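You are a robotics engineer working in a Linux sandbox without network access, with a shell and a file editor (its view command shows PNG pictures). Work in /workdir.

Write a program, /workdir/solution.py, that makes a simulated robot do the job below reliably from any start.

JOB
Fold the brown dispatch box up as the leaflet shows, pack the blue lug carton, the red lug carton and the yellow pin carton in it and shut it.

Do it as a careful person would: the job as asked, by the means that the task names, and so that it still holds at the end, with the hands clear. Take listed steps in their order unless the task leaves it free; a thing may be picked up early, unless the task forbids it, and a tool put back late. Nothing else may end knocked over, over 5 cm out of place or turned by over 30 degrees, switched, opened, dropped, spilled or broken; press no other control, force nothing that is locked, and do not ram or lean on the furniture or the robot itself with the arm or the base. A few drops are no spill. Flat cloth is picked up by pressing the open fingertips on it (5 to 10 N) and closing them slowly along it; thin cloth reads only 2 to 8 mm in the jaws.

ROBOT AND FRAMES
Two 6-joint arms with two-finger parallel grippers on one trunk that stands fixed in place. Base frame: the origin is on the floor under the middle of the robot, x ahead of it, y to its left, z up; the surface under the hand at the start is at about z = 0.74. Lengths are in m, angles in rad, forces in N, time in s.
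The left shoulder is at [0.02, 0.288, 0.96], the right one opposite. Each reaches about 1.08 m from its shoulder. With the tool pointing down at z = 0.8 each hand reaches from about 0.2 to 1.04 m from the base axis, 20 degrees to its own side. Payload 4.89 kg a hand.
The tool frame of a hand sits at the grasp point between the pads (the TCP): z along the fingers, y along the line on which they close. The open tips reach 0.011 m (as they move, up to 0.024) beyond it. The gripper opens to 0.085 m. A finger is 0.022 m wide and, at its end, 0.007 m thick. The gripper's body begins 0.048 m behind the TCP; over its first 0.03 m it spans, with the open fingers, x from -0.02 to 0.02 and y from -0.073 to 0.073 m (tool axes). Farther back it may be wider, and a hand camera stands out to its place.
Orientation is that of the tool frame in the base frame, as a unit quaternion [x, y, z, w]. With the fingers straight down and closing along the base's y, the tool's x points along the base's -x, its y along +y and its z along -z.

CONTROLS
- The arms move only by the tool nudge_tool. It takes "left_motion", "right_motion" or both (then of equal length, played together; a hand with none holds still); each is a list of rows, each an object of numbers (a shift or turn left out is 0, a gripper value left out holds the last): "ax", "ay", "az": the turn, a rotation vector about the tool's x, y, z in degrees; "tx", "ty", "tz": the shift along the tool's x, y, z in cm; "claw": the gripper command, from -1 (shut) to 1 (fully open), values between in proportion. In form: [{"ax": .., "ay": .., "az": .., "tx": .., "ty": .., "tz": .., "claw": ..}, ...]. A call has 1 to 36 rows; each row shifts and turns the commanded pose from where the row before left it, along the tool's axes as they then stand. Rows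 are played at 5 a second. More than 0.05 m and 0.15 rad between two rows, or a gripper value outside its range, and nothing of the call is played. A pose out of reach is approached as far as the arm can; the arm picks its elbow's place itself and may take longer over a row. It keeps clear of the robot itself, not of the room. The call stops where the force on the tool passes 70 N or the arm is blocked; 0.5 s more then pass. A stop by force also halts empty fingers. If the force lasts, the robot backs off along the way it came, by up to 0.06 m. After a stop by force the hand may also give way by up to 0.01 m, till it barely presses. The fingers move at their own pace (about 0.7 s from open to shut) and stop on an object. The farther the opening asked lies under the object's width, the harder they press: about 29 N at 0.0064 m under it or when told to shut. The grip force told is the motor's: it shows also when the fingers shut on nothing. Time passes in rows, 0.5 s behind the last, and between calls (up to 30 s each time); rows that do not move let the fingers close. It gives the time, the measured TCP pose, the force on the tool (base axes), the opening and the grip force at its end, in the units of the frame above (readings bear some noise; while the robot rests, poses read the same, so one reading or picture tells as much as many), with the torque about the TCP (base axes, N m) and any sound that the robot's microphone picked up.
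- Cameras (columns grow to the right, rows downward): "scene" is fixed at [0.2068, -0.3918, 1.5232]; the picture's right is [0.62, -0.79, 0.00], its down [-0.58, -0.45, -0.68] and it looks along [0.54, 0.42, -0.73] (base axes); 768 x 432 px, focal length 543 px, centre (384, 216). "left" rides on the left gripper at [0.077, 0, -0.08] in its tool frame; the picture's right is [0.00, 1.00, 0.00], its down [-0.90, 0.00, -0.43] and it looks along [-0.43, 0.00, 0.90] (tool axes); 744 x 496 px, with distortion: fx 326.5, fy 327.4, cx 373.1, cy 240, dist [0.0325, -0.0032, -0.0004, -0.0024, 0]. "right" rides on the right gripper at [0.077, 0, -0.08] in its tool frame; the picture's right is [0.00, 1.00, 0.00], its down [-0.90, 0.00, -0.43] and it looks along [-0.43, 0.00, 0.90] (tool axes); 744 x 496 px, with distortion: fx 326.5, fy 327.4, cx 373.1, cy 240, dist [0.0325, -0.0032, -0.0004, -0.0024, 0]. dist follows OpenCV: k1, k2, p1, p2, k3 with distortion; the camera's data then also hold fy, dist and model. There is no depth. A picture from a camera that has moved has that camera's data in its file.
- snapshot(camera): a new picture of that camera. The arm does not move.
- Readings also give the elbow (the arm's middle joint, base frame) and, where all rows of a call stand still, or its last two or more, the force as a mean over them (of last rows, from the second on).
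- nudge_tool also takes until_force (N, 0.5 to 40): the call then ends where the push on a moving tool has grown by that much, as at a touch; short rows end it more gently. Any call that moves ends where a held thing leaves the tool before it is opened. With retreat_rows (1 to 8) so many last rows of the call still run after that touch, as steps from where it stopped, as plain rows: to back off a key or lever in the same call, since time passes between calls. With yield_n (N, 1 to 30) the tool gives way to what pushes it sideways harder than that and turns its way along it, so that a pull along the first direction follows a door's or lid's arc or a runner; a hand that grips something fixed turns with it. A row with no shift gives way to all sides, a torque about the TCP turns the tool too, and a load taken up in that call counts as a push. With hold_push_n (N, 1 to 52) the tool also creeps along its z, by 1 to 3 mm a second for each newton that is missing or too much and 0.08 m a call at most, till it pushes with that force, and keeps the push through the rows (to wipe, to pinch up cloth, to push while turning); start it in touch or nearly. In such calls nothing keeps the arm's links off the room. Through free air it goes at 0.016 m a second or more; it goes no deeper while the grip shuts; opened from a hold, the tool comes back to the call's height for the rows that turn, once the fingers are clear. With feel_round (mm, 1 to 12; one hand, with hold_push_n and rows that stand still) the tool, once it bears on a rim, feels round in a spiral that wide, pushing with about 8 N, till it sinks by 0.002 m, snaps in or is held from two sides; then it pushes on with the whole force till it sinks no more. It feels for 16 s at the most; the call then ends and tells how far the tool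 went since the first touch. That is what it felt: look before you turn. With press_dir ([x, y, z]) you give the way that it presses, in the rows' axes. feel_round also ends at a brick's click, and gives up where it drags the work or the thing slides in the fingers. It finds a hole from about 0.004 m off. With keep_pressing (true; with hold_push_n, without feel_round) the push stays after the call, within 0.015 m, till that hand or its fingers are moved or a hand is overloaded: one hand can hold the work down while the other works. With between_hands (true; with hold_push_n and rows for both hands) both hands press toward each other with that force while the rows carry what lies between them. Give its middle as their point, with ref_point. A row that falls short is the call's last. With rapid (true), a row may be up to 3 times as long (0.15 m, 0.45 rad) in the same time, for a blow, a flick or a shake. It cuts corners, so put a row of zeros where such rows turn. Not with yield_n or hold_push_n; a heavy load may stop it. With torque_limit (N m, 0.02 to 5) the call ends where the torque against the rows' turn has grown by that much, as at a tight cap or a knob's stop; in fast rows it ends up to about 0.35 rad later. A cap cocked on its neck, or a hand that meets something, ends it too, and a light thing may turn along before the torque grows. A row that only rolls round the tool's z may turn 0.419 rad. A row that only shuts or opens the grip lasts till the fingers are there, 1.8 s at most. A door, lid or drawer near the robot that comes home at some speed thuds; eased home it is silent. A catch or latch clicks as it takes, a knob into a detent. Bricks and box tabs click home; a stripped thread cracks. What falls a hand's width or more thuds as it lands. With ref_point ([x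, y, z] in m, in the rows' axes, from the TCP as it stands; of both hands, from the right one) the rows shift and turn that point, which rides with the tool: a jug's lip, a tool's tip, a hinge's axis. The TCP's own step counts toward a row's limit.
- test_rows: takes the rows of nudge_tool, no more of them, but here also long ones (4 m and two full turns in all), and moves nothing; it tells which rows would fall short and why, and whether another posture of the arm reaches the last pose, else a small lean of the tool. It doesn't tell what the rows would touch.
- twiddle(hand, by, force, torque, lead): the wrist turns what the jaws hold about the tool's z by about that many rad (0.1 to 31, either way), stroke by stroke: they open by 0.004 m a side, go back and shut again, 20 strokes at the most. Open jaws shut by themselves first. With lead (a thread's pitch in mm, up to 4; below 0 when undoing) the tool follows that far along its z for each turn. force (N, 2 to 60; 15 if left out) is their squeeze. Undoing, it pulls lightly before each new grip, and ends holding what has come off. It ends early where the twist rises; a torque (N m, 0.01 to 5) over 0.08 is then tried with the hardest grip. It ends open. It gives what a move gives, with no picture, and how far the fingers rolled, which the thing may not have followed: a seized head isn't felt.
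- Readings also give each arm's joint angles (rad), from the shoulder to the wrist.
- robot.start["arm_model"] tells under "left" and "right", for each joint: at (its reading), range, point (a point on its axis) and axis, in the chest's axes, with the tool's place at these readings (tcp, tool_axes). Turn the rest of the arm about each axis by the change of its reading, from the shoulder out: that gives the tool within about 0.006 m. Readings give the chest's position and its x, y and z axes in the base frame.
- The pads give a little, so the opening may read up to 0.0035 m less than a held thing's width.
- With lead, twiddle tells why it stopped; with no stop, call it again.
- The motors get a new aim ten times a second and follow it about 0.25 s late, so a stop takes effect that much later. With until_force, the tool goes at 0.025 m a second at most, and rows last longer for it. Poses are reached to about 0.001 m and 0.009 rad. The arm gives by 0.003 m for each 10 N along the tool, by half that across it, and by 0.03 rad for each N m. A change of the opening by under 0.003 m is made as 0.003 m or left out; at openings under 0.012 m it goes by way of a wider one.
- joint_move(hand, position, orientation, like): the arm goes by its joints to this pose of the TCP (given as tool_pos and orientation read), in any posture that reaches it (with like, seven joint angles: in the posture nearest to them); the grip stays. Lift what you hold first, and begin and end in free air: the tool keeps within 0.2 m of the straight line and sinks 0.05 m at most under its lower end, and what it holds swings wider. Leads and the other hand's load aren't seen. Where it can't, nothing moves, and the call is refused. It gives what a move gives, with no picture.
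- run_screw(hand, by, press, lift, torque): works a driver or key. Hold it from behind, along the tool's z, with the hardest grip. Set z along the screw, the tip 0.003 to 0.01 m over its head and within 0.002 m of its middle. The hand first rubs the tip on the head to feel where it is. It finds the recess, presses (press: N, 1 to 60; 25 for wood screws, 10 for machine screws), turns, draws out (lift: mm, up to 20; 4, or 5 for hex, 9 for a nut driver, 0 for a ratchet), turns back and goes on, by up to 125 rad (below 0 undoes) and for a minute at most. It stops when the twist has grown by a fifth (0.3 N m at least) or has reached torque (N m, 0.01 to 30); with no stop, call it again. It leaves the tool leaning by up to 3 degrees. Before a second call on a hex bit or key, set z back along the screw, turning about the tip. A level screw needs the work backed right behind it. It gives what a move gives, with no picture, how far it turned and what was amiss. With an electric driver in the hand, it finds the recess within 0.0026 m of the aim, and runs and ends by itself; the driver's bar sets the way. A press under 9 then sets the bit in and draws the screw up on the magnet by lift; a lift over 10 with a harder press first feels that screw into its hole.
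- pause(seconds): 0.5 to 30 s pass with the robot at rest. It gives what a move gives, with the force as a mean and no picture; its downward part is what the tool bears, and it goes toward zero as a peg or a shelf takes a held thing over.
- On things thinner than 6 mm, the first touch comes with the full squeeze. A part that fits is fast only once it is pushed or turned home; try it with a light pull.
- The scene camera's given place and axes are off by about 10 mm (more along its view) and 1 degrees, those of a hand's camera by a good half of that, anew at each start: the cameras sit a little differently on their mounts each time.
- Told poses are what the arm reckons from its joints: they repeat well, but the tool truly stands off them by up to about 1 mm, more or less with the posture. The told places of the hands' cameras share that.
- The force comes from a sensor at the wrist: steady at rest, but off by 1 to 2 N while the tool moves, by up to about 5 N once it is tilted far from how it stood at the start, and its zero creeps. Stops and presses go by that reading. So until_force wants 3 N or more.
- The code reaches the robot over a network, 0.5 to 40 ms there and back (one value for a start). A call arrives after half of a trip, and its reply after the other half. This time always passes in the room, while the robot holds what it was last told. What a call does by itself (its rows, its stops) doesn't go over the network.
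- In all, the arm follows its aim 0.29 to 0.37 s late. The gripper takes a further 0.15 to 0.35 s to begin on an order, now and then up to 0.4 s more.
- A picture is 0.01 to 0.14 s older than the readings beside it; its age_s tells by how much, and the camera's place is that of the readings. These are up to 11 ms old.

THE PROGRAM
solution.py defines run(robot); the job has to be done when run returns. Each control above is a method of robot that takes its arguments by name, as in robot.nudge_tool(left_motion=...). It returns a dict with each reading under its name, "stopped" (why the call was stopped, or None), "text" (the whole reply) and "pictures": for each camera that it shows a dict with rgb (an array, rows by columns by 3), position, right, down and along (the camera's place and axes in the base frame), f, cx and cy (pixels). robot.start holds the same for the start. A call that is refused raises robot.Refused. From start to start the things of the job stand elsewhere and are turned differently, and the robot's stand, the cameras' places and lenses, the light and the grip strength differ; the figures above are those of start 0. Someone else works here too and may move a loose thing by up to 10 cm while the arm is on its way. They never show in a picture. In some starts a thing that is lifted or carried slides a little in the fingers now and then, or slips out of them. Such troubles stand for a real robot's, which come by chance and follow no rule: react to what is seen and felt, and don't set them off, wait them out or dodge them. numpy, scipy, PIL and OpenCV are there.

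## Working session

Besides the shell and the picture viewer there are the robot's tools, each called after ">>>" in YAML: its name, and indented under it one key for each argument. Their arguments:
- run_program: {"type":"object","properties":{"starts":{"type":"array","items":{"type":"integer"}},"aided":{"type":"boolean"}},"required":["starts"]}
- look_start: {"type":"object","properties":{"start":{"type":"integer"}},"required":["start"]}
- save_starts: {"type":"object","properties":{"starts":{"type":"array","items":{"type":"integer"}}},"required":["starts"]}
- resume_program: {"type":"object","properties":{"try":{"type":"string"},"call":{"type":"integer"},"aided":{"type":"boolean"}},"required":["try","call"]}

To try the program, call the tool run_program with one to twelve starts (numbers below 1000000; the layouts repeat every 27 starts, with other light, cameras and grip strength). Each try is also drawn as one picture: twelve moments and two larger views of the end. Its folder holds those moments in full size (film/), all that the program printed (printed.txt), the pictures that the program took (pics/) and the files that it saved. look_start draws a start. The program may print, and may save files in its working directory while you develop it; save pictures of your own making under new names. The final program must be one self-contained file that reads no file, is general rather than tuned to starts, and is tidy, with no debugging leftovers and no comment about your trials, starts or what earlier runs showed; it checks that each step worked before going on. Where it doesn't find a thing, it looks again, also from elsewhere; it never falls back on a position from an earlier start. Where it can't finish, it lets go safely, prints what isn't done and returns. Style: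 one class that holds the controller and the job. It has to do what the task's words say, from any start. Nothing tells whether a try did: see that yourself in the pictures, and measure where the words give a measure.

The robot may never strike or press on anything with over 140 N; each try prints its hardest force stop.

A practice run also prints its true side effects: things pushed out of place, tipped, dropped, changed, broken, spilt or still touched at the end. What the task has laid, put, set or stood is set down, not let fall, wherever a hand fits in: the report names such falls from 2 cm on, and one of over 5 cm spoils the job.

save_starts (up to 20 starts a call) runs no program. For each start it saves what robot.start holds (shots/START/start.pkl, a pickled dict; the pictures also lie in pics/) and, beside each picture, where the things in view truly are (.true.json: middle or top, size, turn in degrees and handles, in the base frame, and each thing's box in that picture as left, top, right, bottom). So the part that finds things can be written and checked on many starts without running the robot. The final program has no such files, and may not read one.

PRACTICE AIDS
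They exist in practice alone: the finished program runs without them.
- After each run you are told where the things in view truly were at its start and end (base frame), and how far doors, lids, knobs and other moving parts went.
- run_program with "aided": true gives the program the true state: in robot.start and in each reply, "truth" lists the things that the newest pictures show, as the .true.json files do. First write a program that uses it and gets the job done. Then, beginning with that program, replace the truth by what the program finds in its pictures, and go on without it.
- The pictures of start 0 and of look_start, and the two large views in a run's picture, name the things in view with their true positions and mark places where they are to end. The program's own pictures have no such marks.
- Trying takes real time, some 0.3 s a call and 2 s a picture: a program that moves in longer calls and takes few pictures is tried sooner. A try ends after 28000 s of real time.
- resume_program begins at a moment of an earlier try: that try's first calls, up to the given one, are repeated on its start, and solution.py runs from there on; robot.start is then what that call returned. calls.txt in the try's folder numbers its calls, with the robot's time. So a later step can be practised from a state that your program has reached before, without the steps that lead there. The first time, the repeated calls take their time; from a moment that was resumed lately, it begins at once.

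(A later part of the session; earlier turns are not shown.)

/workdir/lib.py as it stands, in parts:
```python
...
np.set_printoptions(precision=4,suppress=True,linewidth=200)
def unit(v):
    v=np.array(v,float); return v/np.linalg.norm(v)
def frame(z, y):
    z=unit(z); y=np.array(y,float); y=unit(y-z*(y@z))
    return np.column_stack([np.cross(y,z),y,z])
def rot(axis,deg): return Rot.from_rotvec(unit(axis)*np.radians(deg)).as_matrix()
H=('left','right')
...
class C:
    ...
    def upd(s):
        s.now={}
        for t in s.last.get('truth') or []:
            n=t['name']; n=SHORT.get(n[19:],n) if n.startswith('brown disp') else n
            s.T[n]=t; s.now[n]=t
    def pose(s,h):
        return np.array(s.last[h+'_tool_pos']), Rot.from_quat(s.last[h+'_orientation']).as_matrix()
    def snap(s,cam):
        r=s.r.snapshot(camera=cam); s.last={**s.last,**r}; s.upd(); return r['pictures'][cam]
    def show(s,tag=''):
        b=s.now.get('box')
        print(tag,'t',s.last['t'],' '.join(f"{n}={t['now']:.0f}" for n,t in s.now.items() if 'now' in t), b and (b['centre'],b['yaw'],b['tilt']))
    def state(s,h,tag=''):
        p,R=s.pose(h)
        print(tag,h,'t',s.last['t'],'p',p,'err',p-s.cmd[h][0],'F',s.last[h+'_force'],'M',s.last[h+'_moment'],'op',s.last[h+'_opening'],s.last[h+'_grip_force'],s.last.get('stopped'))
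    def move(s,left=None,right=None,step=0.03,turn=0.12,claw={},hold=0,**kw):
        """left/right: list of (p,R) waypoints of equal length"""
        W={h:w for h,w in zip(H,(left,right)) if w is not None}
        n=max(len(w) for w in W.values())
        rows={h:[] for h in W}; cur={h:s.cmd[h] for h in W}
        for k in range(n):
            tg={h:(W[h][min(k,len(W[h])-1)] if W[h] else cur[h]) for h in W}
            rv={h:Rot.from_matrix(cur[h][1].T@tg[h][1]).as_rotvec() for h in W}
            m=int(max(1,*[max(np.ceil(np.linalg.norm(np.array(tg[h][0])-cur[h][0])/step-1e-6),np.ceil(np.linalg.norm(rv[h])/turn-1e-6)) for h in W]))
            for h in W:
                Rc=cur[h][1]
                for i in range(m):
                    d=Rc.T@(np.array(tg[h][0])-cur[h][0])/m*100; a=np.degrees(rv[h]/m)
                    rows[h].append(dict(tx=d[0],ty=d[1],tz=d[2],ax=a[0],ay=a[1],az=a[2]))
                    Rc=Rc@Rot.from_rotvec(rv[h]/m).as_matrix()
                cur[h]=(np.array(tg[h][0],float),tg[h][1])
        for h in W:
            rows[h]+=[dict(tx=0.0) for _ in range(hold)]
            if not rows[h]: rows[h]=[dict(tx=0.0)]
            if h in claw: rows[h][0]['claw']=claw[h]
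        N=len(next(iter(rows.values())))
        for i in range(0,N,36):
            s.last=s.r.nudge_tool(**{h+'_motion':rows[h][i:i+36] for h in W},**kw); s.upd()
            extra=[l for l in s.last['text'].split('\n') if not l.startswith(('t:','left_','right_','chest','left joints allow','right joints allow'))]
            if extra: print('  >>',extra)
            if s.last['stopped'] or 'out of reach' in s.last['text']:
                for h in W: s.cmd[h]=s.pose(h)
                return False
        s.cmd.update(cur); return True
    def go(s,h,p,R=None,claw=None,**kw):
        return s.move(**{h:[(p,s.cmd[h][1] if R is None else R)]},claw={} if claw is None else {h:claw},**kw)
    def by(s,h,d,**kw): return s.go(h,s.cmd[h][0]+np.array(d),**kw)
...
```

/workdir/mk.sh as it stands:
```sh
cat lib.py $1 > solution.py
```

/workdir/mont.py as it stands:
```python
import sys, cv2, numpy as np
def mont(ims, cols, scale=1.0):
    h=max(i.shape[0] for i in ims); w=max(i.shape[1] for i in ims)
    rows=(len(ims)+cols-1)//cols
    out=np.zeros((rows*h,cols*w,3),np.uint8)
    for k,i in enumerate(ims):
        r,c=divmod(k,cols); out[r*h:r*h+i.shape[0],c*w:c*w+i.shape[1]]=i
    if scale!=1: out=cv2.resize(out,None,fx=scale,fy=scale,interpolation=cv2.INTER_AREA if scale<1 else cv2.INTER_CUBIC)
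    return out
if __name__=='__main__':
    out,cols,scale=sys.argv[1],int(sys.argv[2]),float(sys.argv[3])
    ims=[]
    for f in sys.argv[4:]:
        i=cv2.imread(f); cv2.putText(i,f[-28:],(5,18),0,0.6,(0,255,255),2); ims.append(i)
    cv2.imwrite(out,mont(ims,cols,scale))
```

```bash
cd /workdir; head -c 4500 runs/004_start3/printed.txt; ls runs/004_start3/pics; python3 - <<'E'
import cv2,glob
from mont import mont
f=sorted(glob.glob('runs/004_start3/pics/*_right.png'))[1:]
ims=[cv2.rotate(cv2.imread(k),cv2.ROTATE_180) for k in f]
cv2.imwrite('v/a.png',mont(ims[:4],2,1.3))
E
```

```text
 right t 13.4 p [ 0.6195 -0.421   0.8006] err [-0.0005 -0.001   0.0006] F [1.0, -0.3, 1.2] M [0.02, 0.15, 0.0] op 0.0 21.7 None
  >> ["stopped in row 12 (right hand): the force on the tool changed by as much as was asked; the commanded pose now lies on the row's line, as far along as the tool got"]
touch right t 16.2 p [ 0.6197 -0.4205  0.7635] err [0. 0. 0.] F [1.0, -0.2, 1.6] M [0.06, 0.16, 0.01] op 0.0 21.7 stopped in row 12 (right hand): the force on the tool changed by as much as was asked; the commanded pose now lies on the row's line, as far along as the tool got
t: 16.2
left_tool_pos: [0.5497, 0.3001, 1.0999]
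left_orientation: [0.0, 1.0, -0.001, -0.001]
left_force: [-0.2, -0.3, -0.6]
left_moment: [0.07, 0.01, -0.03]
left_opening: 0.0851
left_grip_force: 0.1
left_joint angles: [-0.03, -0.009, 0.0, 1.689, 1.679, 1.569, -0.03]
left_elbow: [0.0571, 0.413, 1.3849]
right_tool_pos: [0.6197, -0.4205, 0.7635]
right_orientation: [-0.002, 1.0, 0.0, -0.001]
right_force: [1.0, -0.2, 1.6]
right_moment: [0.06, 0.16, 0.01]
right_opening: 0.0
right_grip_force: 21.7
right_joint angles: [-0.243, 0.536, 0.0, 1.99, 2.524, 1.571, -0.246]
right_elbow: [0.2719, -0.4649, 1.3249]
right joints allow a turn about the tool's z of: [3.316, -2.793]
chest position: [0.0, 0.0001, 0.9602]
chest axes: [[1.0, 0.0, 0.0], [0.0, 1.0, 0.0], [0.0, 0.0, 1.0]]
stopped in row 12 (right hand): the force on the tool changed by as much as was asked; the commanded pose now lies on the row's line, as far along as the tool got dict_keys(['stopped', 'text', 't', 'left_tool_pos', 'left_orientation', 'left_force', 'left_moment', 'left_opening', 'left_grip_force', 'left_joint angles', 'left_elbow', 'right_tool_pos', 'right_orientation', 'right_force', 'right_moment', 'right_opening', 'right_grip_force', 'right_joint angles', 'right_elbow', "right joints allow a turn about the tool's z of", 'chest position', 'chest axes', 'stopped in row 12 (right hand)', 'truth', 'pictures'])
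zero right t 17.5 p [ 0.6197 -0.4205  0.7635] err [0. 0. 0.] F [0.7, -0.2, 0.6] M [0.02, 0.12, 0.01] op 0.0 21.8 None
-4 right t 18.7 p [ 0.6197 -0.4204  0.7635] err [0.     0.0001 0.004 ] F [-1.7, -0.2, 10.2] M [0.07, 0.2, 0.01] op 0.0 21.6 None
zero right t 19.9 p [ 0.6197 -0.4204  0.7635] err [0.     0.0001 0.004 ] F [-1.9, 0.3, 10.3] M [0.01, 0.18, 0.0] op 0.0 21.4 None
zero right t 21.2 p [ 0.6197 -0.4204  0.7635] err [0.     0.0001 0.004 ] F [-1.6, 0.3, 10.4] M [0.01, 0.2, 0.02] op 0.0 21.2 None
+2 right t 22.4 p [ 0.6197 -0.4204  0.7635] err [0.     0.0001 0.002 ] F [-0.3, 0.0, 5.6] M [0.02, 0.2, 0.03] op 0.0 21.9 None
+2 right t 23.6 p [ 0.6197 -0.4204  0.7635] err [0.     0.0001 0.    ] F [0.9, -0.4, 0.7] M [0.04, 0.14, 0.02] op 0.0 21.8 None
+2 right t 24.9 p [ 0.6196 -0.4205  0.7656] err [-0.0001  0.      0.0001] F [1.0, 0.1, 0.4] M [-0.02, 0.16, 0.0] op 0.0 21.4 None
+20 right t 26.1 p [ 0.6199 -0.4206  0.7855] err [ 0.0002 -0.0001  0.    ] F [0.3, 0.4, 0.2] M [-0.05, 0.04, -0.01] op 0.0 21.5 None
 t 26.1 RFE=-0 RS=0 RBE=0 FW=-0 WT=-0 IW=-0 RW=0 BW=-0 LFE=-0 LID=-0 ([0.712, -0.073, 0.741], -90.0, 0)
 right t 30.4 p [ 0.7106 -0.0734  0.7806] err [ 0.0006 -0.0004  0.0006] F [0.5, 0.5, -0.1] M [-0.1, 0.07, 0.01] op 0.0 21.3 None
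  >> ["stopped in row 9 (right hand): the force on the tool changed by as much as was asked; the commanded pose now lies on the row's line, as far along as the tool got"]
touch card right t 32.7 p [ 0.7106 -0.0731  0.7664] err [0. 0. 0.] F [0.2, 0.6, 2.0] M [-0.1, 0.07, 0.01] op 0.0 27.5 stopped in row 9 (right hand): the force on the tool changed by as much as was asked; the commanded pose now lies on the row's line, as far along as the tool got
-2 right t 34.0 p [ 0.7106 -0.0731  0.7663] err [0.     0.     0.0019] F [-0.8, 0.1, 5.0] M [-0.1, 0.08, 0.01] op 0.0 27.1 None
-2 right t 35.2 p [ 0.7106 -0.0731  0.7662] err [0.     0.     0.0038] F [-2.0, -0.6, 9.5] M [-0.09, 0.13, 0.0] op 0.0 27.1 None
-2 right t 36.4 p [ 0.7106 -0.0731  0.7662] err [0.     0.     0.0058] F [-3.6, -0.9, 13.8] M [-0.16, 0.1, 0.01] op 0.0 26.6 None
-2 right t 37.7 p [ 0.7106 -0.0731  0.7661] err [0.     0.     0.0077] F [-4.5, -1.6, 18.0] M [-0.13, 0.18, -0.01] op 0.0 26.9 None
 t 37.7 FW=-0 BW=0 LS=0 RS=0 WT=-0 IW=-0 LBE=0 LFE=-0 RBE=0 RFE=-0 LID=-0 ([0.712, -0.073, 0.741], -90.0, 0)
drag right t 39.1 p [ 0.7048 -0.0733  0.7659] err [ 0.0042 -0.0002  0.0075] F [8.4, -0.3, 14.4] M [-0.06, -0.04, -0.01] op 0.0 26.8 None
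 t 39.1 FW=0 BW=0 WT=-0 LS=0 RS=0 IW=-0 LFE=-0 RFE=-0 LBE=0 R000_left.json
000_left.png
000_right.json
000_right.png
000_scene.json
000_scene.png
004_right.json
004_right.png
006_right.json
006_right.png
008_right.json
008_right.png
032_right.json
032_right.png
038_right.json
038_right.png
040_scene.json
040_scene.png
```

View /workdir/v/a.png

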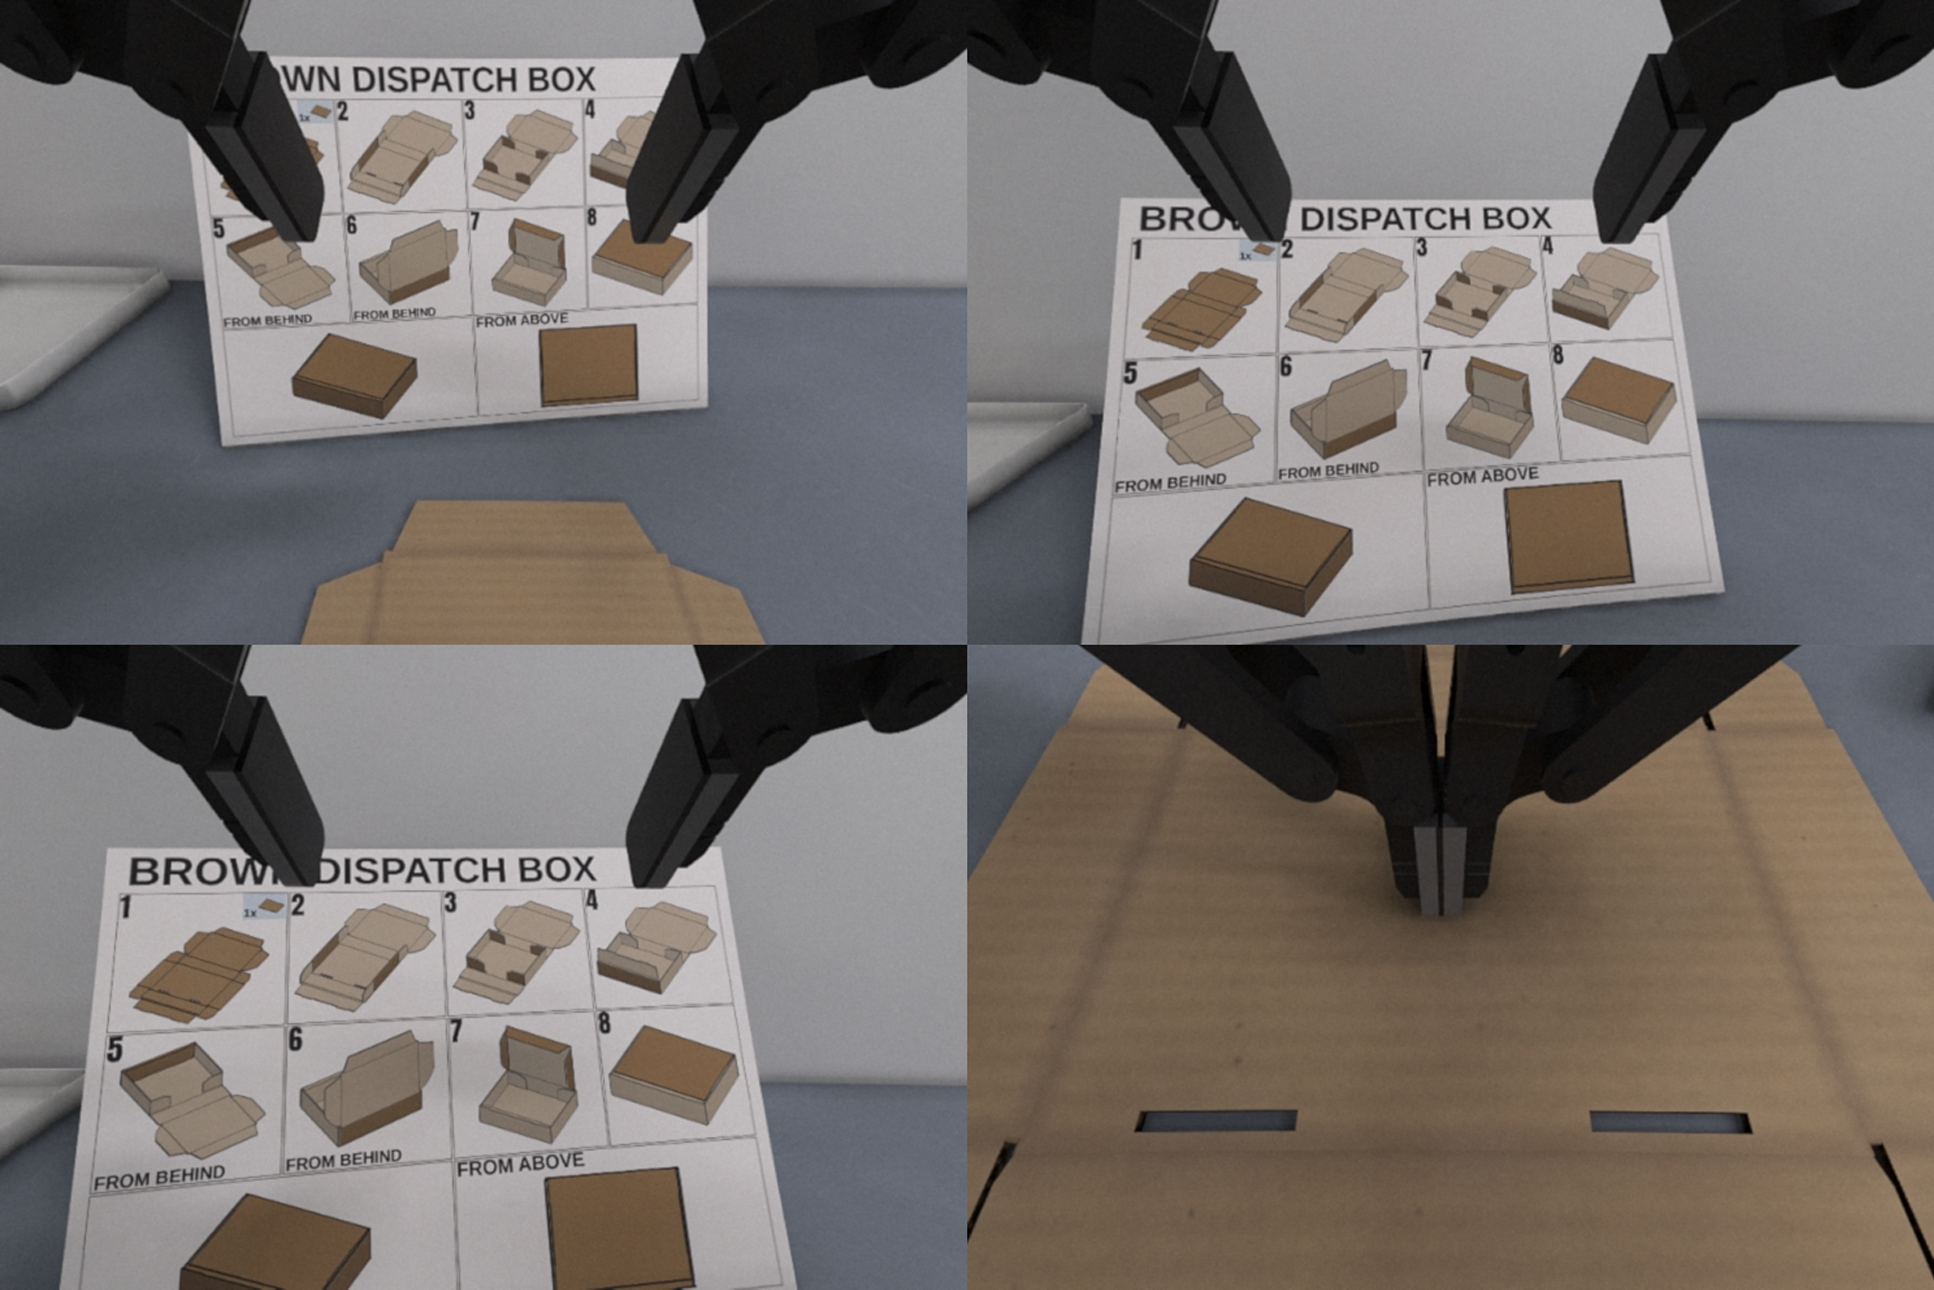

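```bash
cd /workdir; cat >> lib.py <<'E'
TIP=0.0235
def tipw(p,R): return (np.array(p,float)-R[:,2]*TIP,R)
E
cat > e2.py <<'E'
def run(robot):
    c=C(robot)
    O=np.array([0.712,-0.0735,0.74]); 
    Rr=frame([0,0.35,-0.94],[1,0,0])@rot([0,0,1],180)
    Rl=frame([0,0,-1],[1,0,0])
    c.move(left=[tipw(O+[0,0.17,0.08],Rl)],right=[tipw(O+[0,-0.04,0.06],Rr)],claw={'left':-1,'right':-1})
    c.go('right',*tipw(O+[0,-0.04,0.0],Rr),step=0.004,until_force=4); c.by('right',[0,0,-0.006],hold=1); c.state('right')
    c.go('left',*tipw(O+[0,0.16,0.01],Rl))
    c.go('left',*tipw(O+[0,0.16,-0.01],Rl),step=0.002,until_force=4); c.state('left')
    c.snap('left'); c.snap('scene'); c.snap('left'); c.show()
    c.by('left',[0,0,0.0003])
    c.by('left',[0,-0.02,0],step=0.001,until_force=4); c.state('left'); c.show()
    c.by('left',[0,-0.002,0],hold=2); c.state('left'); c.show()
    for i in range(4):
        c.by('left',[0,-0.0005*i,0.003],hold=2); c.state('left'); c.show()
    c.snap('left')
    hv=0.0965
    def P(th,r=0.036):
        t=np.radians(th)
        if th<=90: return O+[0,hv+0.046*np.cos(t)+0.0015*np.sin(t)+0.011,min(0.012+0.0003*th,0.03)]
        return O+[0,hv+r*np.cos(t)+0.0015*np.sin(t)+0.011,0.0015+r*np.sin(t)-0.0015*np.cos(t)]
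    last=30
    for th in (60,90,110,125,140):
        c.move(left=[tipw(P(a),Rl) for a in list(range(40,th,15))+[th]],step=0.008,hold=2); c.state('left',th); c.show('held')
        c.move(left=[tipw(P(a),Rl) for a in list(range(40,th,15))[::-1]]+[tipw(O+[0,0.165,0.015],Rl)],step=0.008,hold=2); c.show('free'); c.state('left')
        c.last=robot.pause(seconds=5); c.upd(); c.show('5 s')
    c.last=robot.pause(seconds=30); c.upd(); c.show('30 s')
    c.snap('left');c.snap('scene')
E
sh mk.sh e2.py
```

```text
(no output)
```

>>> run_program:
  starts: [3]
  aided: true

```text
start 3: the program ran to its end; ended at 114 s after 34 calls; force stops 0; side effects: dispatch is still touched; picture: runs/005_start3/film.png
truly, at the start (base frame, m): brown dispatch box middle [0.712, -0.073, 0.741], turned -90.0 degrees; blue lug carton middle [0.682, -0.273, 0.752], turned 37.0 degrees; brown dispatch box inside top [0.713, -0.073, 0.743], turned -90.0 degrees; red lug carton middle [0.811, -0.304, 0.752], turned 52.0 degrees; yellow pin carton middle [0.78, 0.176, 0.752], turned -3.0 degrees; brown dispatch box right front ear middle [0.613, -0.193, 0.741], turned to -0.0 degrees (shut 90.0, open 0.0); brown dispatch box right side middle [0.713, -0.193, 0.741], turned to 0.0 degrees (shut 90.0, open 0.0); brown dispatch box left front ear middle [0.612, 0.045, 0.741], turned to -0.0 degrees (shut 90.0, open 0.0); brown dispatch box right back ear middle [0.809, -0.192, 0.741], turned to 0.0 degrees (shut 90.0, open 0.0); brown dispatch box left side middle [0.711, 0.046, 0.741], turned to 0.0 degrees (shut 90.0, open 0.0); brown dispatch box front wall middle [0.615, -0.074, 0.741], turned to -0.0 degrees (shut 90.0, open 0.0); brown dispatch box wall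 top middle [0.589, -0.074, 0.741], turned to -0.0 degrees (shut 90.0, open 0.0); brown dispatch box inner wall middle [0.564, -0.075, 0.741], turned to -0.0 degrees (shut 90.0, open 0.0); brown dispatch box left back ear middle [0.807, 0.046, 0.741], turned to 0.0 degrees (shut 90.0, open 0.0); brown dispatch box right lid wing middle [0.904, -0.181, 0.741], turned to 0.0 degrees (shut 90.0, open 0.0); brown dispatch box back wall middle [0.808, -0.073, 0.741], turned to -0.0 degrees (shut 90.0, open 0.0)
truly, at the end (base frame, m): brown dispatch box middle [0.712, -0.081, 0.742], turned -89.0 degrees; brown dispatch box inside top [0.714, -0.081, 0.743], turned -89.0 degrees; yellow pin carton middle [0.78, 0.176, 0.752], turned -3.0 degrees; brown dispatch box left side middle [0.71, 0.038, 0.742], turned to 0.0 degrees (shut 90.0, open 0.0); brown dispatch box right side middle [0.714, -0.2, 0.742], turned to 0.0 degrees (shut 90.0, open 0.0); brown dispatch box front wall middle [0.616, -0.083, 0.741], turned to -0.0 degrees (shut 90.0, open 0.0); brown dispatch box back wall middle [0.809, -0.08, 0.741], turned to -0.0 degrees (shut 90.0, open 0.0); brown dispatch box left back ear middle [0.806, 0.039, 0.742], turned to 0.0 degrees (shut 90.0, open 0.0); brown dispatch box left front ear middle [0.611, 0.036, 0.742], turned to 0.0 degrees (shut 90.0, open 0.0); brown dispatch box right front ear middle [0.615, -0.202, 0.742], turned to 0.0 degrees (shut 90.0, open 0.0); brown dispatch box right back ear middle [0.81, -0.198, 0.742], turned to 0.0 degrees (shut 90.0, open 0.0); brown dispatch box wall top middle [0.59, -0.083, 0.741], turned to -0.0 degrees (shut 90.0, open 0.0); brown dispatch box inner wall middle [0.564, -0.084, 0.741], turned to -0.0 degrees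 (shut 90.0, open 0.0); brown dispatch box lid middle [0.901, -0.078, 0.741], turned to 0.0 degrees (shut 90.0, open 0.0); brown dispatch box left lid wing middle [0.902, 0.031, 0.742], turned to 0.0 degrees (shut 90.0, open 0.0); brown dispatch box lid flap middle [0.988, -0.077, 0.741], turned to 0.0 degrees (shut 90.0, open 0.0)
truly, parts that move: brown dispatch box right front ear turns from 90 (shut) to 0 (open) degrees: -0 at the start, -0 to -0 on the way, 0 at the end; brown dispatch box right side turns from 90 (shut) to 0 (open) degrees: 0 at the start, 0 to 0 on the way, 0 at the end; brown dispatch box left front ear turns from 90 (shut) to 0 (open) degrees: -0 at the start, -0 to -0 on the way, 0 at the end; brown dispatch box right back ear turns from 90 (shut) to 0 (open) degrees: 0 at the start, 0 to 0 on the way, 0 at the end; brown dispatch box left side turns from 90 (shut) to 0 (open) degrees: 0 at the start, 0 to 0 on the way, 0 at the end; brown dispatch box front wall turns from 90 (shut) to 0 (open) degrees: -0 at the start, -0 to -0 on the way, -0 at the end; brown dispatch box wall top turns from 90 (shut) to 0 (open) degrees: -0 at the start, -0 to -0 on the way, -0 at the end; brown dispatch box inner wall turns from 90 (shut) to 0 (open) degrees: -0 at the start, -0 to -0 on the way, -0 at the end
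ID=0 ([0.712, -0.081, 0.742], -89.0, 0)
90 left t 35.6 p [0.7116 0.0358 0.7935] err [-0.0004  0.0003  0.    ] F [0.2, 0.3, -0.6] M [-0.02, 0.05, -0.02] op 0.0 29.6 None
held t 35.6 LS=0 RS=0 FW=0 LBE=0 BW=-0 LFE=0 RFE=0 RBE=0 WT=-0 IW=-0 LID=0 ([0.712, -0.081, 0.742], -89.0, 0)
free t 38.6 LS=0 RS=0 FW=0 BW=-0 LBE=0 LFE=0 RFE=0 RBE=0 WT=-0 IW=-0 LID=0 ([0.712, -0.081, 0.742], -89.0, 0)
 left t 38.6 p [0.7117 0.0914 0.7782] err [-0.0003 -0.0001 -0.0003] F [0.1, -0.7, -0.4] M [0.12, 0.01, -0.03] op 0.0 29.9 None
5 s t 44.2 LS=0 RS=0 FW=0 BW=-0 LBE=0 LFE=0 RFE=0 RBE=0 WT=-0 IW=-0 LID=0 ([0.712, -0.081, 0.742], -89.0, 0)
110 left t 47.6 p [0.712  0.0235 0.7991] err [ 0.      0.0004 -0.0002] F [-0.1, 0.7, -0.3] M [-0.09, 0.03, -0.03] op 0.0 29.7 None
held t 47.6 LS=0 RS=0 FW=0 BW=-0 LBE=0 LFE=0 RFE=0 RBE=0 WT=-0 IW=-0 LID=0 ([0.712, -0.081, 0.742], -89.0, 0)
free t 51.0 LS=0 RS=0 FW=-0 BW=-0 LBE=0 LFE=0 RFE=0 RBE=0 WT=-0 IW=-0 LID=0 ([0.712, -0.081, 0.742], -89.0, 0)
 left t 51.0 p [0.7114 0.0917 0.7785] err [-0.0006  0.0002  0.    ] F [-0.3, -0.6, -0.3] M [0.12, 0.0, -0.04] op 0.0 30.0 None
5 s t 56.6 LS=0 RS=0 FW=-0 BW=-0 LBE=0 LFE=0 RFE=0 RBE=0 WT=-0 IW=-0 LID=0 ([0.712, -0.081, 0.742], -89.0, 0)
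125 left t 60.4 p [0.7114 0.0151 0.7947] err [-0.0006  0.0005 -0.0006] F [0.2, 0.4, 0.1] M [-0.03, 0.04, 0.0] op 0.0 29.8 None
held t 60.4 LS=0 RS=0 FW=-0 BW=-0 LBE=0 LFE=0 RFE=0 RBE=0 WT=-0 IW=-0 LID=0 ([0.712, -0.081, 0.742], -89.0, 0)
free t 64.2 LS=0 RS=0 FW=-0 BW=-0 LBE=0 LFE=0 RFE=0 RBE=0 WT=-0 IW=-0 LID=0 ([0.712, -0.081, 0.742], -89.0, 0)
 left t 64.2 p [0.7117 0.0919 0.7782] err [-0.0003  0.0004 -0.0003] F [0.3, -0.5, 0.0] M [0.08, 0.05, -0.03] op 0.0 29.3 None
5 s t 69.8 LS=0 RS=0 FW=-0 BW=-0 LBE=0 LFE=0 RFE=0 RBE=0 WT=-0 IW=-0 LID=0 ([0.712, -0.081, 0.742], -89.0, 0)
140 left t 74.0 p [0.7118 0.0079 0.789 ] err [-0.0002  0.0005 -0.0003] F [-0.5, 0.1, -0.2] M [0.0, -0.05, -0.01] op 0.0 29.2 None
held t 74.0 LS=0 RS=0 FW=-0 BW=-0 LBE=0 LFE=0 RFE=0 RBE=0 WT=-0 IW=-0 LID=0 ([0.712, -0.081, 0.742], -89.0, 0)
free t 78.2 LS=0 RS=0 FW=-0 BW=-0 LBE=0 LFE=0 RFE=0 RBE=0 WT=-0 IW=-0 LID=0 ([0.712, -0.081, 0.742], -89.0, 0)
 left t 78.2 p [0.7117 0.0918 0.7782] err [-0.0003  0.0003 -0.0003] F [-0.1, -0.2, -0.4] M [0.06, 0.0, -0.03] op 0.0 29.7 None
5 s t 83.8 LS=0 RS=0 FW=-0 BW=-0 LBE=0 LFE=0 RFE=0 RBE=0 WT=-0 IW=-0 LID=0 ([0.712, -0.081, 0.742], -89.0, 0)
30 s t 114.3 LS=0 RS=0 FW=-0 BW=-0 LBE=0 LFE=0 RFE=0 RBE=0 WT=-0 IW=-0 LID=0 ([0.712, -0.081, 0.742], -89.0, 0)
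```

```bash
cd /workdir; d=$(ls -d runs/* | tail -1); cut -c1-170 $d/printed.txt | sed -E 's/ [A-Z]+=-?0\b//g'
```

```text
  >> ["stopped in row 15 (right hand): the force on the tool changed by as much as was asked; the commanded pose now lies on the row's line, as far along as the tool got"
 right t 8.2 p [ 0.7112 -0.1215  0.7683] err [-0.0001  0.      0.0056] F [-3.1, -0.4, 14.3] M [-0.11, 0.16, 0.0] op 0.0 27.0 None
  >> ["stopped in row 8 (left hand): the force on the tool changed by as much as was asked; the commanded pose now lies on the row's line, as far along as the tool got"]
 left t 11.6 p [0.7111 0.0866 0.7636] err [0. 0. 0.] F [0.3, -0.1, 0.0] M [0.06, 0.03, -0.02] op 0.0 30.1 stopped in row 8 (left hand): the force on the tool changed by a
 t 11.6 ([0.712, -0.073, 0.741], -90.0, 0)
  >> ["stopped in row 17 (left hand): the force on the tool changed by as much as was asked; the commanded pose now lies on the row's line, as far along as the tool got"]
 left t 16.6 p [0.7122 0.0721 0.7636] err [0. 0. 0.] F [-0.1, 0.4, -0.4] M [-0.04, 0.01, -0.02] op 0.0 29.8 stopped in row 17 (left hand): the force on the tool changed b
 t 16.6 ([0.712, -0.08, 0.742], -89.0, 0)
 left t 17.8 p [0.712  0.071  0.7634] err [-0.0002  0.0009 -0.0002] F [-0.6, 0.5, -0.4] M [-0.01, -0.04, -0.01] op 0.0 30.1 None
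 t 17.8 ([0.712, -0.081, 0.742], -89.0, 0)
 left t 19.0 p [0.7122 0.071  0.7665] err [ 0.      0.0009 -0.0001] F [0.2, 0.2, -0.4] M [-0.01, 0.05, -0.03] op 0.0 29.3 None
 t 19.0 ([0.712, -0.081, 0.742], -89.0, 0)
 left t 20.3 p [0.7121 0.0703 0.7695] err [-0.0001  0.0007 -0.0001] F [-0.2, 0.2, -0.9] M [0.0, -0.01, 0.0] op 0.0 30.1 None
 t 20.3 ([0.712, -0.081, 0.742], -89.0, 0)
 left t 21.5 p [0.7118 0.0688 0.7727] err [-0.0004  0.0002  0.0001] F [0.1, 0.2, -0.8] M [-0.03, 0.03, -0.01] op 0.0 29.7 None
 t 21.5 ([0.712, -0.081, 0.742], -89.0, 0)
 left t 22.7 p [0.7115 0.0674 0.7751] err [-0.0007  0.0003 -0.0005] F [0.1, 0.3, -0.9] M [-0.02, 0.04, -0.01] op 0.0 30.7 None
 t 22.7 ([0.712, -0.081, 0.742], -89.0, 0)
60 left t 24.8 p [0.7117 0.0582 0.7928] err [-0.0003 -0.0001 -0.0007] F [-0.2, 0.2, -0.8] M [-0.01, 0.0, -0.02] op 0.0 30.0 None
held t 24.8 ([0.712, -0.081, 0.742], -89.0, 0)
free t 27.0 ([0.712, -0.081, 0.742], -89.0, 0)
 left t 27.0 p [0.7117 0.0915 0.7783] err [-0.0003 -0.     -0.0002] F [0.0, -0.4, -0.2] M [0.06, 0.0, -0.02] op 0.0 30.3 None
5 s t 32.6 ([0.712, -0.081, 0.742], -89.0, 0)
90 left t 35.6 p [0.7116 0.0358 0.7935] err [-0.0004  0.0003  0.    ] F [0.2, 0.3, -0.6] M [-0.02, 0.05, -0.02] op 0.0 29.6 None
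held t 35.6 ([0.712, -0.081, 0.742], -89.0, 0)
free t 38.6 ([0.712, -0.081, 0.742], -89.0, 0)
 left t 38.6 p [0.7117 0.0914 0.7782] err [-0.0003 -0.0001 -0.0003] F [0.1, -0.7, -0.4] M [0.12, 0.01, -0.03] op 0.0 29.9 None
5 s t 44.2 ([0.712, -0.081, 0.742], -89.0, 0)
110 left t 47.6 p [0.712  0.0235 0.7991] err [ 0.      0.0004 -0.0002] F [-0.1, 0.7, -0.3] M [-0.09, 0.03, -0.03] op 0.0 29.7 None
held t 47.6 ([0.712, -0.081, 0.742], -89.0, 0)
free t 51.0 ([0.712, -0.081, 0.742], -89.0, 0)
 left t 51.0 p [0.7114 0.0917 0.7785] err [-0.0006  0.0002  0.    ] F [-0.3, -0.6, -0.3] M [0.12, 0.0, -0.04] op 0.0 30.0 None
5 s t 56.6 ([0.712, -0.081, 0.742], -89.0, 0)
125 left t 60.4 p [0.7114 0.0151 0.7947] err [-0.0006  0.0005 -0.0006] F [0.2, 0.4, 0.1] M [-0.03, 0.04, 0.0] op 0.0 29.8 None
held t 60.4 ([0.712, -0.081, 0.742], -89.0, 0)
free t 64.2 ([0.712, -0.081, 0.742], -89.0, 0)
 left t 64.2 p [0.7117 0.0919 0.7782] err [-0.0003  0.0004 -0.0003] F [0.3, -0.5, 0.0] M [0.08, 0.05, -0.03] op 0.0 29.3 None
5 s t 69.8 ([0.712, -0.081, 0.742], -89.0, 0)
140 left t 74.0 p [0.7118 0.0079 0.789 ] err [-0.0002  0.0005 -0.0003] F [-0.5, 0.1, -0.2] M [0.0, -0.05, -0.01] op 0.0 29.2 None
held t 74.0 ([0.712, -0.081, 0.742], -89.0, 0)
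free t 78.2 ([0.712, -0.081, 0.742], -89.0, 0)
 left t 78.2 p [0.7117 0.0918 0.7782] err [-0.0003  0.0003 -0.0003] F [-0.1, -0.2, -0.4] M [0.06, 0.0, -0.03] op 0.0 29.7 None
5 s t 83.8 ([0.712, -0.081, 0.742], -89.0, 0)
30 s t 114.3 ([0.712, -0.081, 0.742], -89.0, 0)
```

```bash
cd /workdir; python3 - <<'E'
s=open('lib.py').read()
s=s.replace("def unit(v):","_f=open('log.txt','w')\nimport builtins\ndef print(*a): builtins.print(*a,file=_f,flush=True)\ndef unit(v):",1)
a=s.index("    def show("); b=s.index("    def move(")
s=s[:a]+'''    def ang(s):
        b=s.now.get('box')
        return ' '.join(f"{n}={t['now']:.0f}" for n,t in sorted(s.now.items()) if 'now' in t and abs(t['now'])>0.6)+(' box%s %s %s'%(b['centre'],b['yaw'],b['tilt']) if b else '')
    def show(s,tag=''): print(tag,'t',s.last['t'],s.ang())
    def state(s,h,tag=''):
        p,R=s.pose(h); o=H[h=='left']
        print(tag,h[0],s.last['t'],'p',np.round((p+R[:,2]*TIP)*1000,1),'e',np.round((p-s.cmd[h][0])*1000,1),'F',s.last[h+'_force'],'oF',s.last[o+'_force'],s.ang())
'''+s[b:]
s=s.replace("if extra: print('  >>',extra)","if extra: print('  >>',[e[:110] if 'changed by as much' not in e else 'touch' for e in extra])")
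open('lib.py','w').write(s)
s=open('e2.py').read()
s=s.replace("c.by('right',[0,0,-0.006],hold=1); c.state('right')","c.by('right',[0,0,0],hold=5,hold_push_n=20,keep_pressing=True); c.state('right')")
s=s.replace("; c.show()\n","\n").replace("; c.show('held')","").replace("c.show('free'); ","").replace("c.snap('left'); c.snap('scene'); ","")
open('e2.py','w').write(s)
E
cat > lg <<'E'
d=$(ls -dt /workdir/runs/* | head -1); echo $d; cat $(find $d -name log.txt) | cut -c1-${1:-200}
E
chmod +x lg; sh mk.sh e2.py
```

```text
(no output)
```

>>> run_program:
  starts: [3]
  aided: true

```text
start 3: the program ran to its end; ended at 114 s after 32 calls; force stops 0; side effects: dispatch is still touched; picture: runs/006_start3/film.png
truly, at the start (base frame, m): brown dispatch box middle [0.712, -0.073, 0.741], turned -90.0 degrees; blue lug carton middle [0.682, -0.273, 0.752], turned 37.0 degrees; brown dispatch box inside top [0.713, -0.073, 0.743], turned -90.0 degrees; red lug carton middle [0.811, -0.304, 0.752], turned 52.0 degrees; yellow pin carton middle [0.78, 0.176, 0.752], turned -3.0 degrees; brown dispatch box right front ear middle [0.613, -0.193, 0.741], turned to -0.0 degrees (shut 90.0, open 0.0); brown dispatch box right side middle [0.713, -0.193, 0.741], turned to 0.0 degrees (shut 90.0, open 0.0); brown dispatch box left front ear middle [0.612, 0.045, 0.741], turned to -0.0 degrees (shut 90.0, open 0.0); brown dispatch box right back ear middle [0.809, -0.192, 0.741], turned to 0.0 degrees (shut 90.0, open 0.0); brown dispatch box left side middle [0.711, 0.046, 0.741], turned to 0.0 degrees (shut 90.0, open 0.0); brown dispatch box front wall middle [0.615, -0.074, 0.741], turned to -0.0 degrees (shut 90.0, open 0.0); brown dispatch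 box wall top middle [0.589, -0.074, 0.741], turned to -0.0 degrees (shut 90.0, open 0.0); brown dispatch box inner wall middle [0.564, -0.075, 0.741], turned to -0.0 degrees (shut 90.0, open 0.0); brown dispatch box left back ear middle [0.807, 0.046, 0.741], turned to 0.0 degrees (shut 90.0, open 0.0); brown dispatch box right lid wing middle [0.904, -0.181, 0.741], turned to 0.0 degrees (shut 90.0, open 0.0); brown dispatch box back wall middle [0.808, -0.073, 0.741], turned to -0.0 degrees (shut 90.0, open 0.0)
truly, at the end (base frame, m): brown dispatch box middle [0.713, -0.071, 0.741], turned -89.0 degrees; brown dispatch box inside top [0.714, -0.071, 0.743], turned -89.0 degrees; yellow pin carton middle [0.78, 0.176, 0.752], turned -3.0 degrees; brown dispatch box left side middle [0.711, 0.048, 0.742], turned to 0.8 degrees (shut 90.0, open 0.0); brown dispatch box right side middle [0.714, -0.19, 0.741], turned to 0.0 degrees (shut 90.0, open 0.0); brown dispatch box left back ear middle [0.807, 0.049, 0.742], turned to 0.0 degrees (shut 90.0, open 0.0); brown dispatch box front wall middle [0.616, -0.073, 0.742], turned to 0.0 degrees (shut 90.0, open 0.0); brown dispatch box back wall middle [0.81, -0.07, 0.741], turned to 0.0 degrees (shut 90.0, open 0.0); brown dispatch box left front ear middle [0.612, 0.046, 0.742], turned to -0.0 degrees (shut 90.0, open 0.0); brown dispatch box right back ear middle [0.811, -0.189, 0.741], turned to 0.0 degrees (shut 90.0, open 0.0); brown dispatch box right front ear middle [0.615, -0.192, 0.742], turned to -0.0 degrees (shut 90.0, open 0.0); brown dispatch box wall top middle [0.59, -0.073, 0.742], turned to -0.0 degrees (shut 90.0, open 0.0); brown dispatch box inner wall middle [0.565, -0.073, 0.742], turned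 to -0.0 degrees (shut 90.0, open 0.0); brown dispatch box lid middle [0.901, -0.068, 0.742], turned to -0.0 degrees (shut 90.0, open 0.0); brown dispatch box left lid wing middle [0.902, 0.041, 0.742], turned to -0.0 degrees (shut 90.0, open 0.0); brown dispatch box lid flap middle [0.988, -0.067, 0.742], turned to 0.0 degrees (shut 90.0, open 0.0)
truly, parts that move: brown dispatch box right front ear turns from 90 (shut) to 0 (open) degrees: -0 at the start, -0 to -0 on the way, -0 at the end; brown dispatch box right side turns from 90 (shut) to 0 (open) degrees: 0 at the start, 0 to 0 on the way, 0 at the end; brown dispatch box left front ear turns from 90 (shut) to 0 (open) degrees: -0 at the start, -0 to -0 on the way, -0 at the end; brown dispatch box right back ear turns from 90 (shut) to 0 (open) degrees: 0 at the start, 0 to 0 on the way, 0 at the end; brown dispatch box left side turns from 90 (shut) to 0 (open) degrees: 0 at the start, 0 to 5.4 on the way, 0.8 at the end; brown dispatch box front wall turns from 90 (shut) to 0 (open) degrees: -0 at the start, -0 to -0 on the way, 0 at the end; brown dispatch box wall top turns from 90 (shut) to 0 (open) degrees: -0 at the start, -0 to -0 on the way, -0 at the end; brown dispatch box inner wall turns from 90 (shut) to 0 (open) degrees: -0 at the start, -0 to -0 on the way, -0 at the end
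```

```bash
cd /workdir; ./lg
```

```text
/workdir/runs/006_start3
  >> ['touch']
 r 9.0 p [ 711.8 -113.4  746.1] e [ 0.1  0.7 -0.6] F [-3.5, -8.4, 19.2] oF [0.0, 0.5, -0.4]  box[0.712, -0.073, 0.741] -90.0 0
  >> ['touch']
 l 12.4 p [711.1  86.3 740.1] e [0. 0. 0.] F [0.1, -0.1, 0.2] oF [-3.4, -8.0, 19.3]  box[0.712, -0.073, 0.741] -90.0 0
  >> ['touch']
 l 16.1 p [711.3  79.1 740.5] e [0. 0. 0.] F [-0.4, 1.3, -0.6] oF [-3.7, -8.2, 19.1]  box[0.712, -0.073, 0.741] -90.0 0
 l 17.3 p [711.6  79.  740.4] e [ 0.3  1.8 -0.1] F [-2.8, 5.7, 0.8] oF [-3.5, -8.2, 18.9]  box[0.712, -0.073, 0.741] -90.0 0
 l 18.5 p [711.5  79.1 742.4] e [ 0.2  1.9 -1.1] F [-0.7, 5.7, -1.4] oF [-3.5, -8.5, 19.3] LS=2 box[0.712, -0.073, 0.741] -90.0 0
 l 19.8 p [711.5  78.7 745.5] e [ 0.2  2.  -1. ] F [-0.5, 5.6, -1.5] oF [-3.7, -8.2, 19.0] LS=5 box[0.712, -0.073, 0.741] -90.0 0
 l 21.0 p [711.5  75.  749.2] e [ 0.2 -0.5 -0.3] F [-0.3, 0.2, -0.7] oF [-3.5, -8.1, 19.2] LS=1 box[0.712, -0.073, 0.741] -90.0 0
 l 22.2 p [711.6  74.  752.2] e [ 0.3  0.  -0.3] F [-0.3, 0.2, -0.6] oF [-3.1, -7.7, 19.1] LS=1 box[0.712, -0.073, 0.741] -89.0 0
60 l 24.3 p [712.   57.7 769.8] e [ 0.  -0.5 -0.2] F [-0.1, 0.2, -0.5] oF [-3.2, -7.4, 18.9] LS=1 box[0.712, -0.073, 0.741] -89.0 0
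 l 26.5 p [712.5  90.9 755.1] e [ 0.5 -0.5  0.1] F [-0.2, -0.2, -0.1] oF [-2.8, -7.2, 19.0] LS=1 box[0.712, -0.073, 0.741] -89.0 0
5 s t 32.1 LS=1 box[0.712, -0.073, 0.741] -89.0 0
90 l 35.1 p [712.2  35.3 769.7] e [ 0.2 -0.1 -0.3] F [-0.3, 0.2, -0.5] oF [-2.2, -4.8, 18.6] LS=1 box[0.712, -0.072, 0.741] -89.0 0
 l 38.1 p [712.6  91.3 754.8] e [ 0.6 -0.1 -0.2] F [0.0, -0.3, 0.2] oF [-2.4, -5.2, 19.0] LS=1 box[0.712, -0.072, 0.741] -89.0 0
5 s t 43.7 LS=1 box[0.712, -0.072, 0.741] -89.0 0
110 l 47.1 p [712.   23.  775.2] e [ 0.   0.  -0.6] F [0.3, 0.3, -0.4] oF [-2.3, -4.6, 18.8] LS=1 box[0.712, -0.072, 0.741] -89.0 0
 l 50.5 p [712.2  90.7 754.7] e [ 0.2 -0.7 -0.3] F [-0.1, -0.3, 0.0] oF [-1.8, -4.2, 18.7] LS=1 box[0.712, -0.072, 0.741] -89.0 0
5 s t 56.1 LS=1 box[0.712, -0.072, 0.741] -89.0 0
125 l 59.9 p [712.4  14.8 771.6] e [ 0.4  0.3 -0.2] F [0.0, 0.3, 0.0] oF [-2.8, -5.5, 19.0] LS=1 box[0.712, -0.072, 0.741] -89.0 0
 l 63.7 p [712.4  90.8 754.8] e [ 0.4 -0.6 -0.2] F [0.4, -0.8, -0.8] oF [-2.3, -5.2, 18.7] LS=1 box[0.712, -0.072, 0.741] -89.0 0
5 s t 69.3 LS=1 box[0.712, -0.072, 0.741] -89.0 0
140 l 73.5 p [712.1   6.8 765.7] e [ 0.1 -0.5 -0.1] F [0.0, 0.0, -0.1] oF [-2.1, -4.5, 18.7] LS=1 box[0.712, -0.072, 0.741] -89.0 0
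 l 77.7 p [712.4  91.8 754.7] e [ 0.4  0.4 -0.3] F [0.1, -0.3, -0.2] oF [-1.9, -4.3, 18.6] LS=1 box[0.713, -0.072, 0.741] -89.0 0
5 s t 83.3 LS=1 box[0.713, -0.071, 0.741] -89.0 0
30 s t 113.8 LS=1 box[0.713, -0.071, 0.741] -89.0 0
```

```bash
cd /workdir; cat > e2.py <<'E'
def run(robot):
    c=C(robot)
    O=np.array([0.712,-0.0735,0.74]); 
    Rr=frame([0,0.2,-0.98],[1,0,0])@rot([0,0,1],180)
    Rl=frame([0,0,-1],[1,0,0])
    c.move(left=[tipw(O+[0,0.17,0.08],Rl)],right=[tipw(O+[0,-0.04,0.03],Rr)],claw={'left':-1,'right':-1})
    c.go('right',*tipw(O+[0,-0.04,0.0],Rr),step=0.004,until_force=4); c.by('right',[0,0,0],hold=5,hold_push_n=25,keep_pressing=True); c.state('right')
    c.go('left',*tipw(O+[0,0.16,0.01],Rl))
    c.go('left',*tipw(O+[0,0.16,-0.01],Rl),step=0.002,until_force=4); c.state('left')
    c.snap('left'); 
    c.by('left',[0,-0.02,0],step=0.001,until_force=4); c.state('left')
    hv=0.0965; L=0.045
    def arc(th,pre,dz=0):
        t=np.radians(th); return tipw(O+[0,hv+0.011+(L-pre)*np.cos(t),(L-pre)*np.sin(t)+dz],Rl)
    c.move(left=[arc(0,0.004,-0.0005)]*2+[arc(a,0.004,-0.0005) for a in (5,10,15,20,25)]); c.state('left','25')
    c.move(left=[arc(25,-0.01,-0.01),arc(0,-0.005,0.001)]); c.state('left','free')
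    def P(th,r=0.036):
        t=np.radians(th)
        if th<=90: return O+[0,hv+L*np.cos(t)+0.0015*np.sin(t)+0.011-0.001,min(0.0005*th,0.025)]
        return O+[0,hv+r*np.cos(t)+0.0015*np.sin(t)+0.011,0.0015+r*np.sin(t)-0.0015*np.cos(t)]
    for th in (60,90,110,125,140):
        c.move(left=[tipw(P(a),Rl) for a in list(range(10,th,10))+[th]],step=0.008,hold=2); c.state('left',th)
        c.move(left=[tipw(P(a)+[0,0.004,0],Rl) for a in list(range(40,th,15))[::-1]]+[tipw(O+[0,0.16,0.005],Rl)],step=0.008,hold=2); c.show('free')
        c.last=robot.pause(seconds=5); c.upd(); c.show('5 s')
    c.last=robot.pause(seconds=30); c.upd(); c.show('30 s')
    c.snap('left');c.snap('scene')
E
sh mk.sh e2.py
```

```text
(no output)
```

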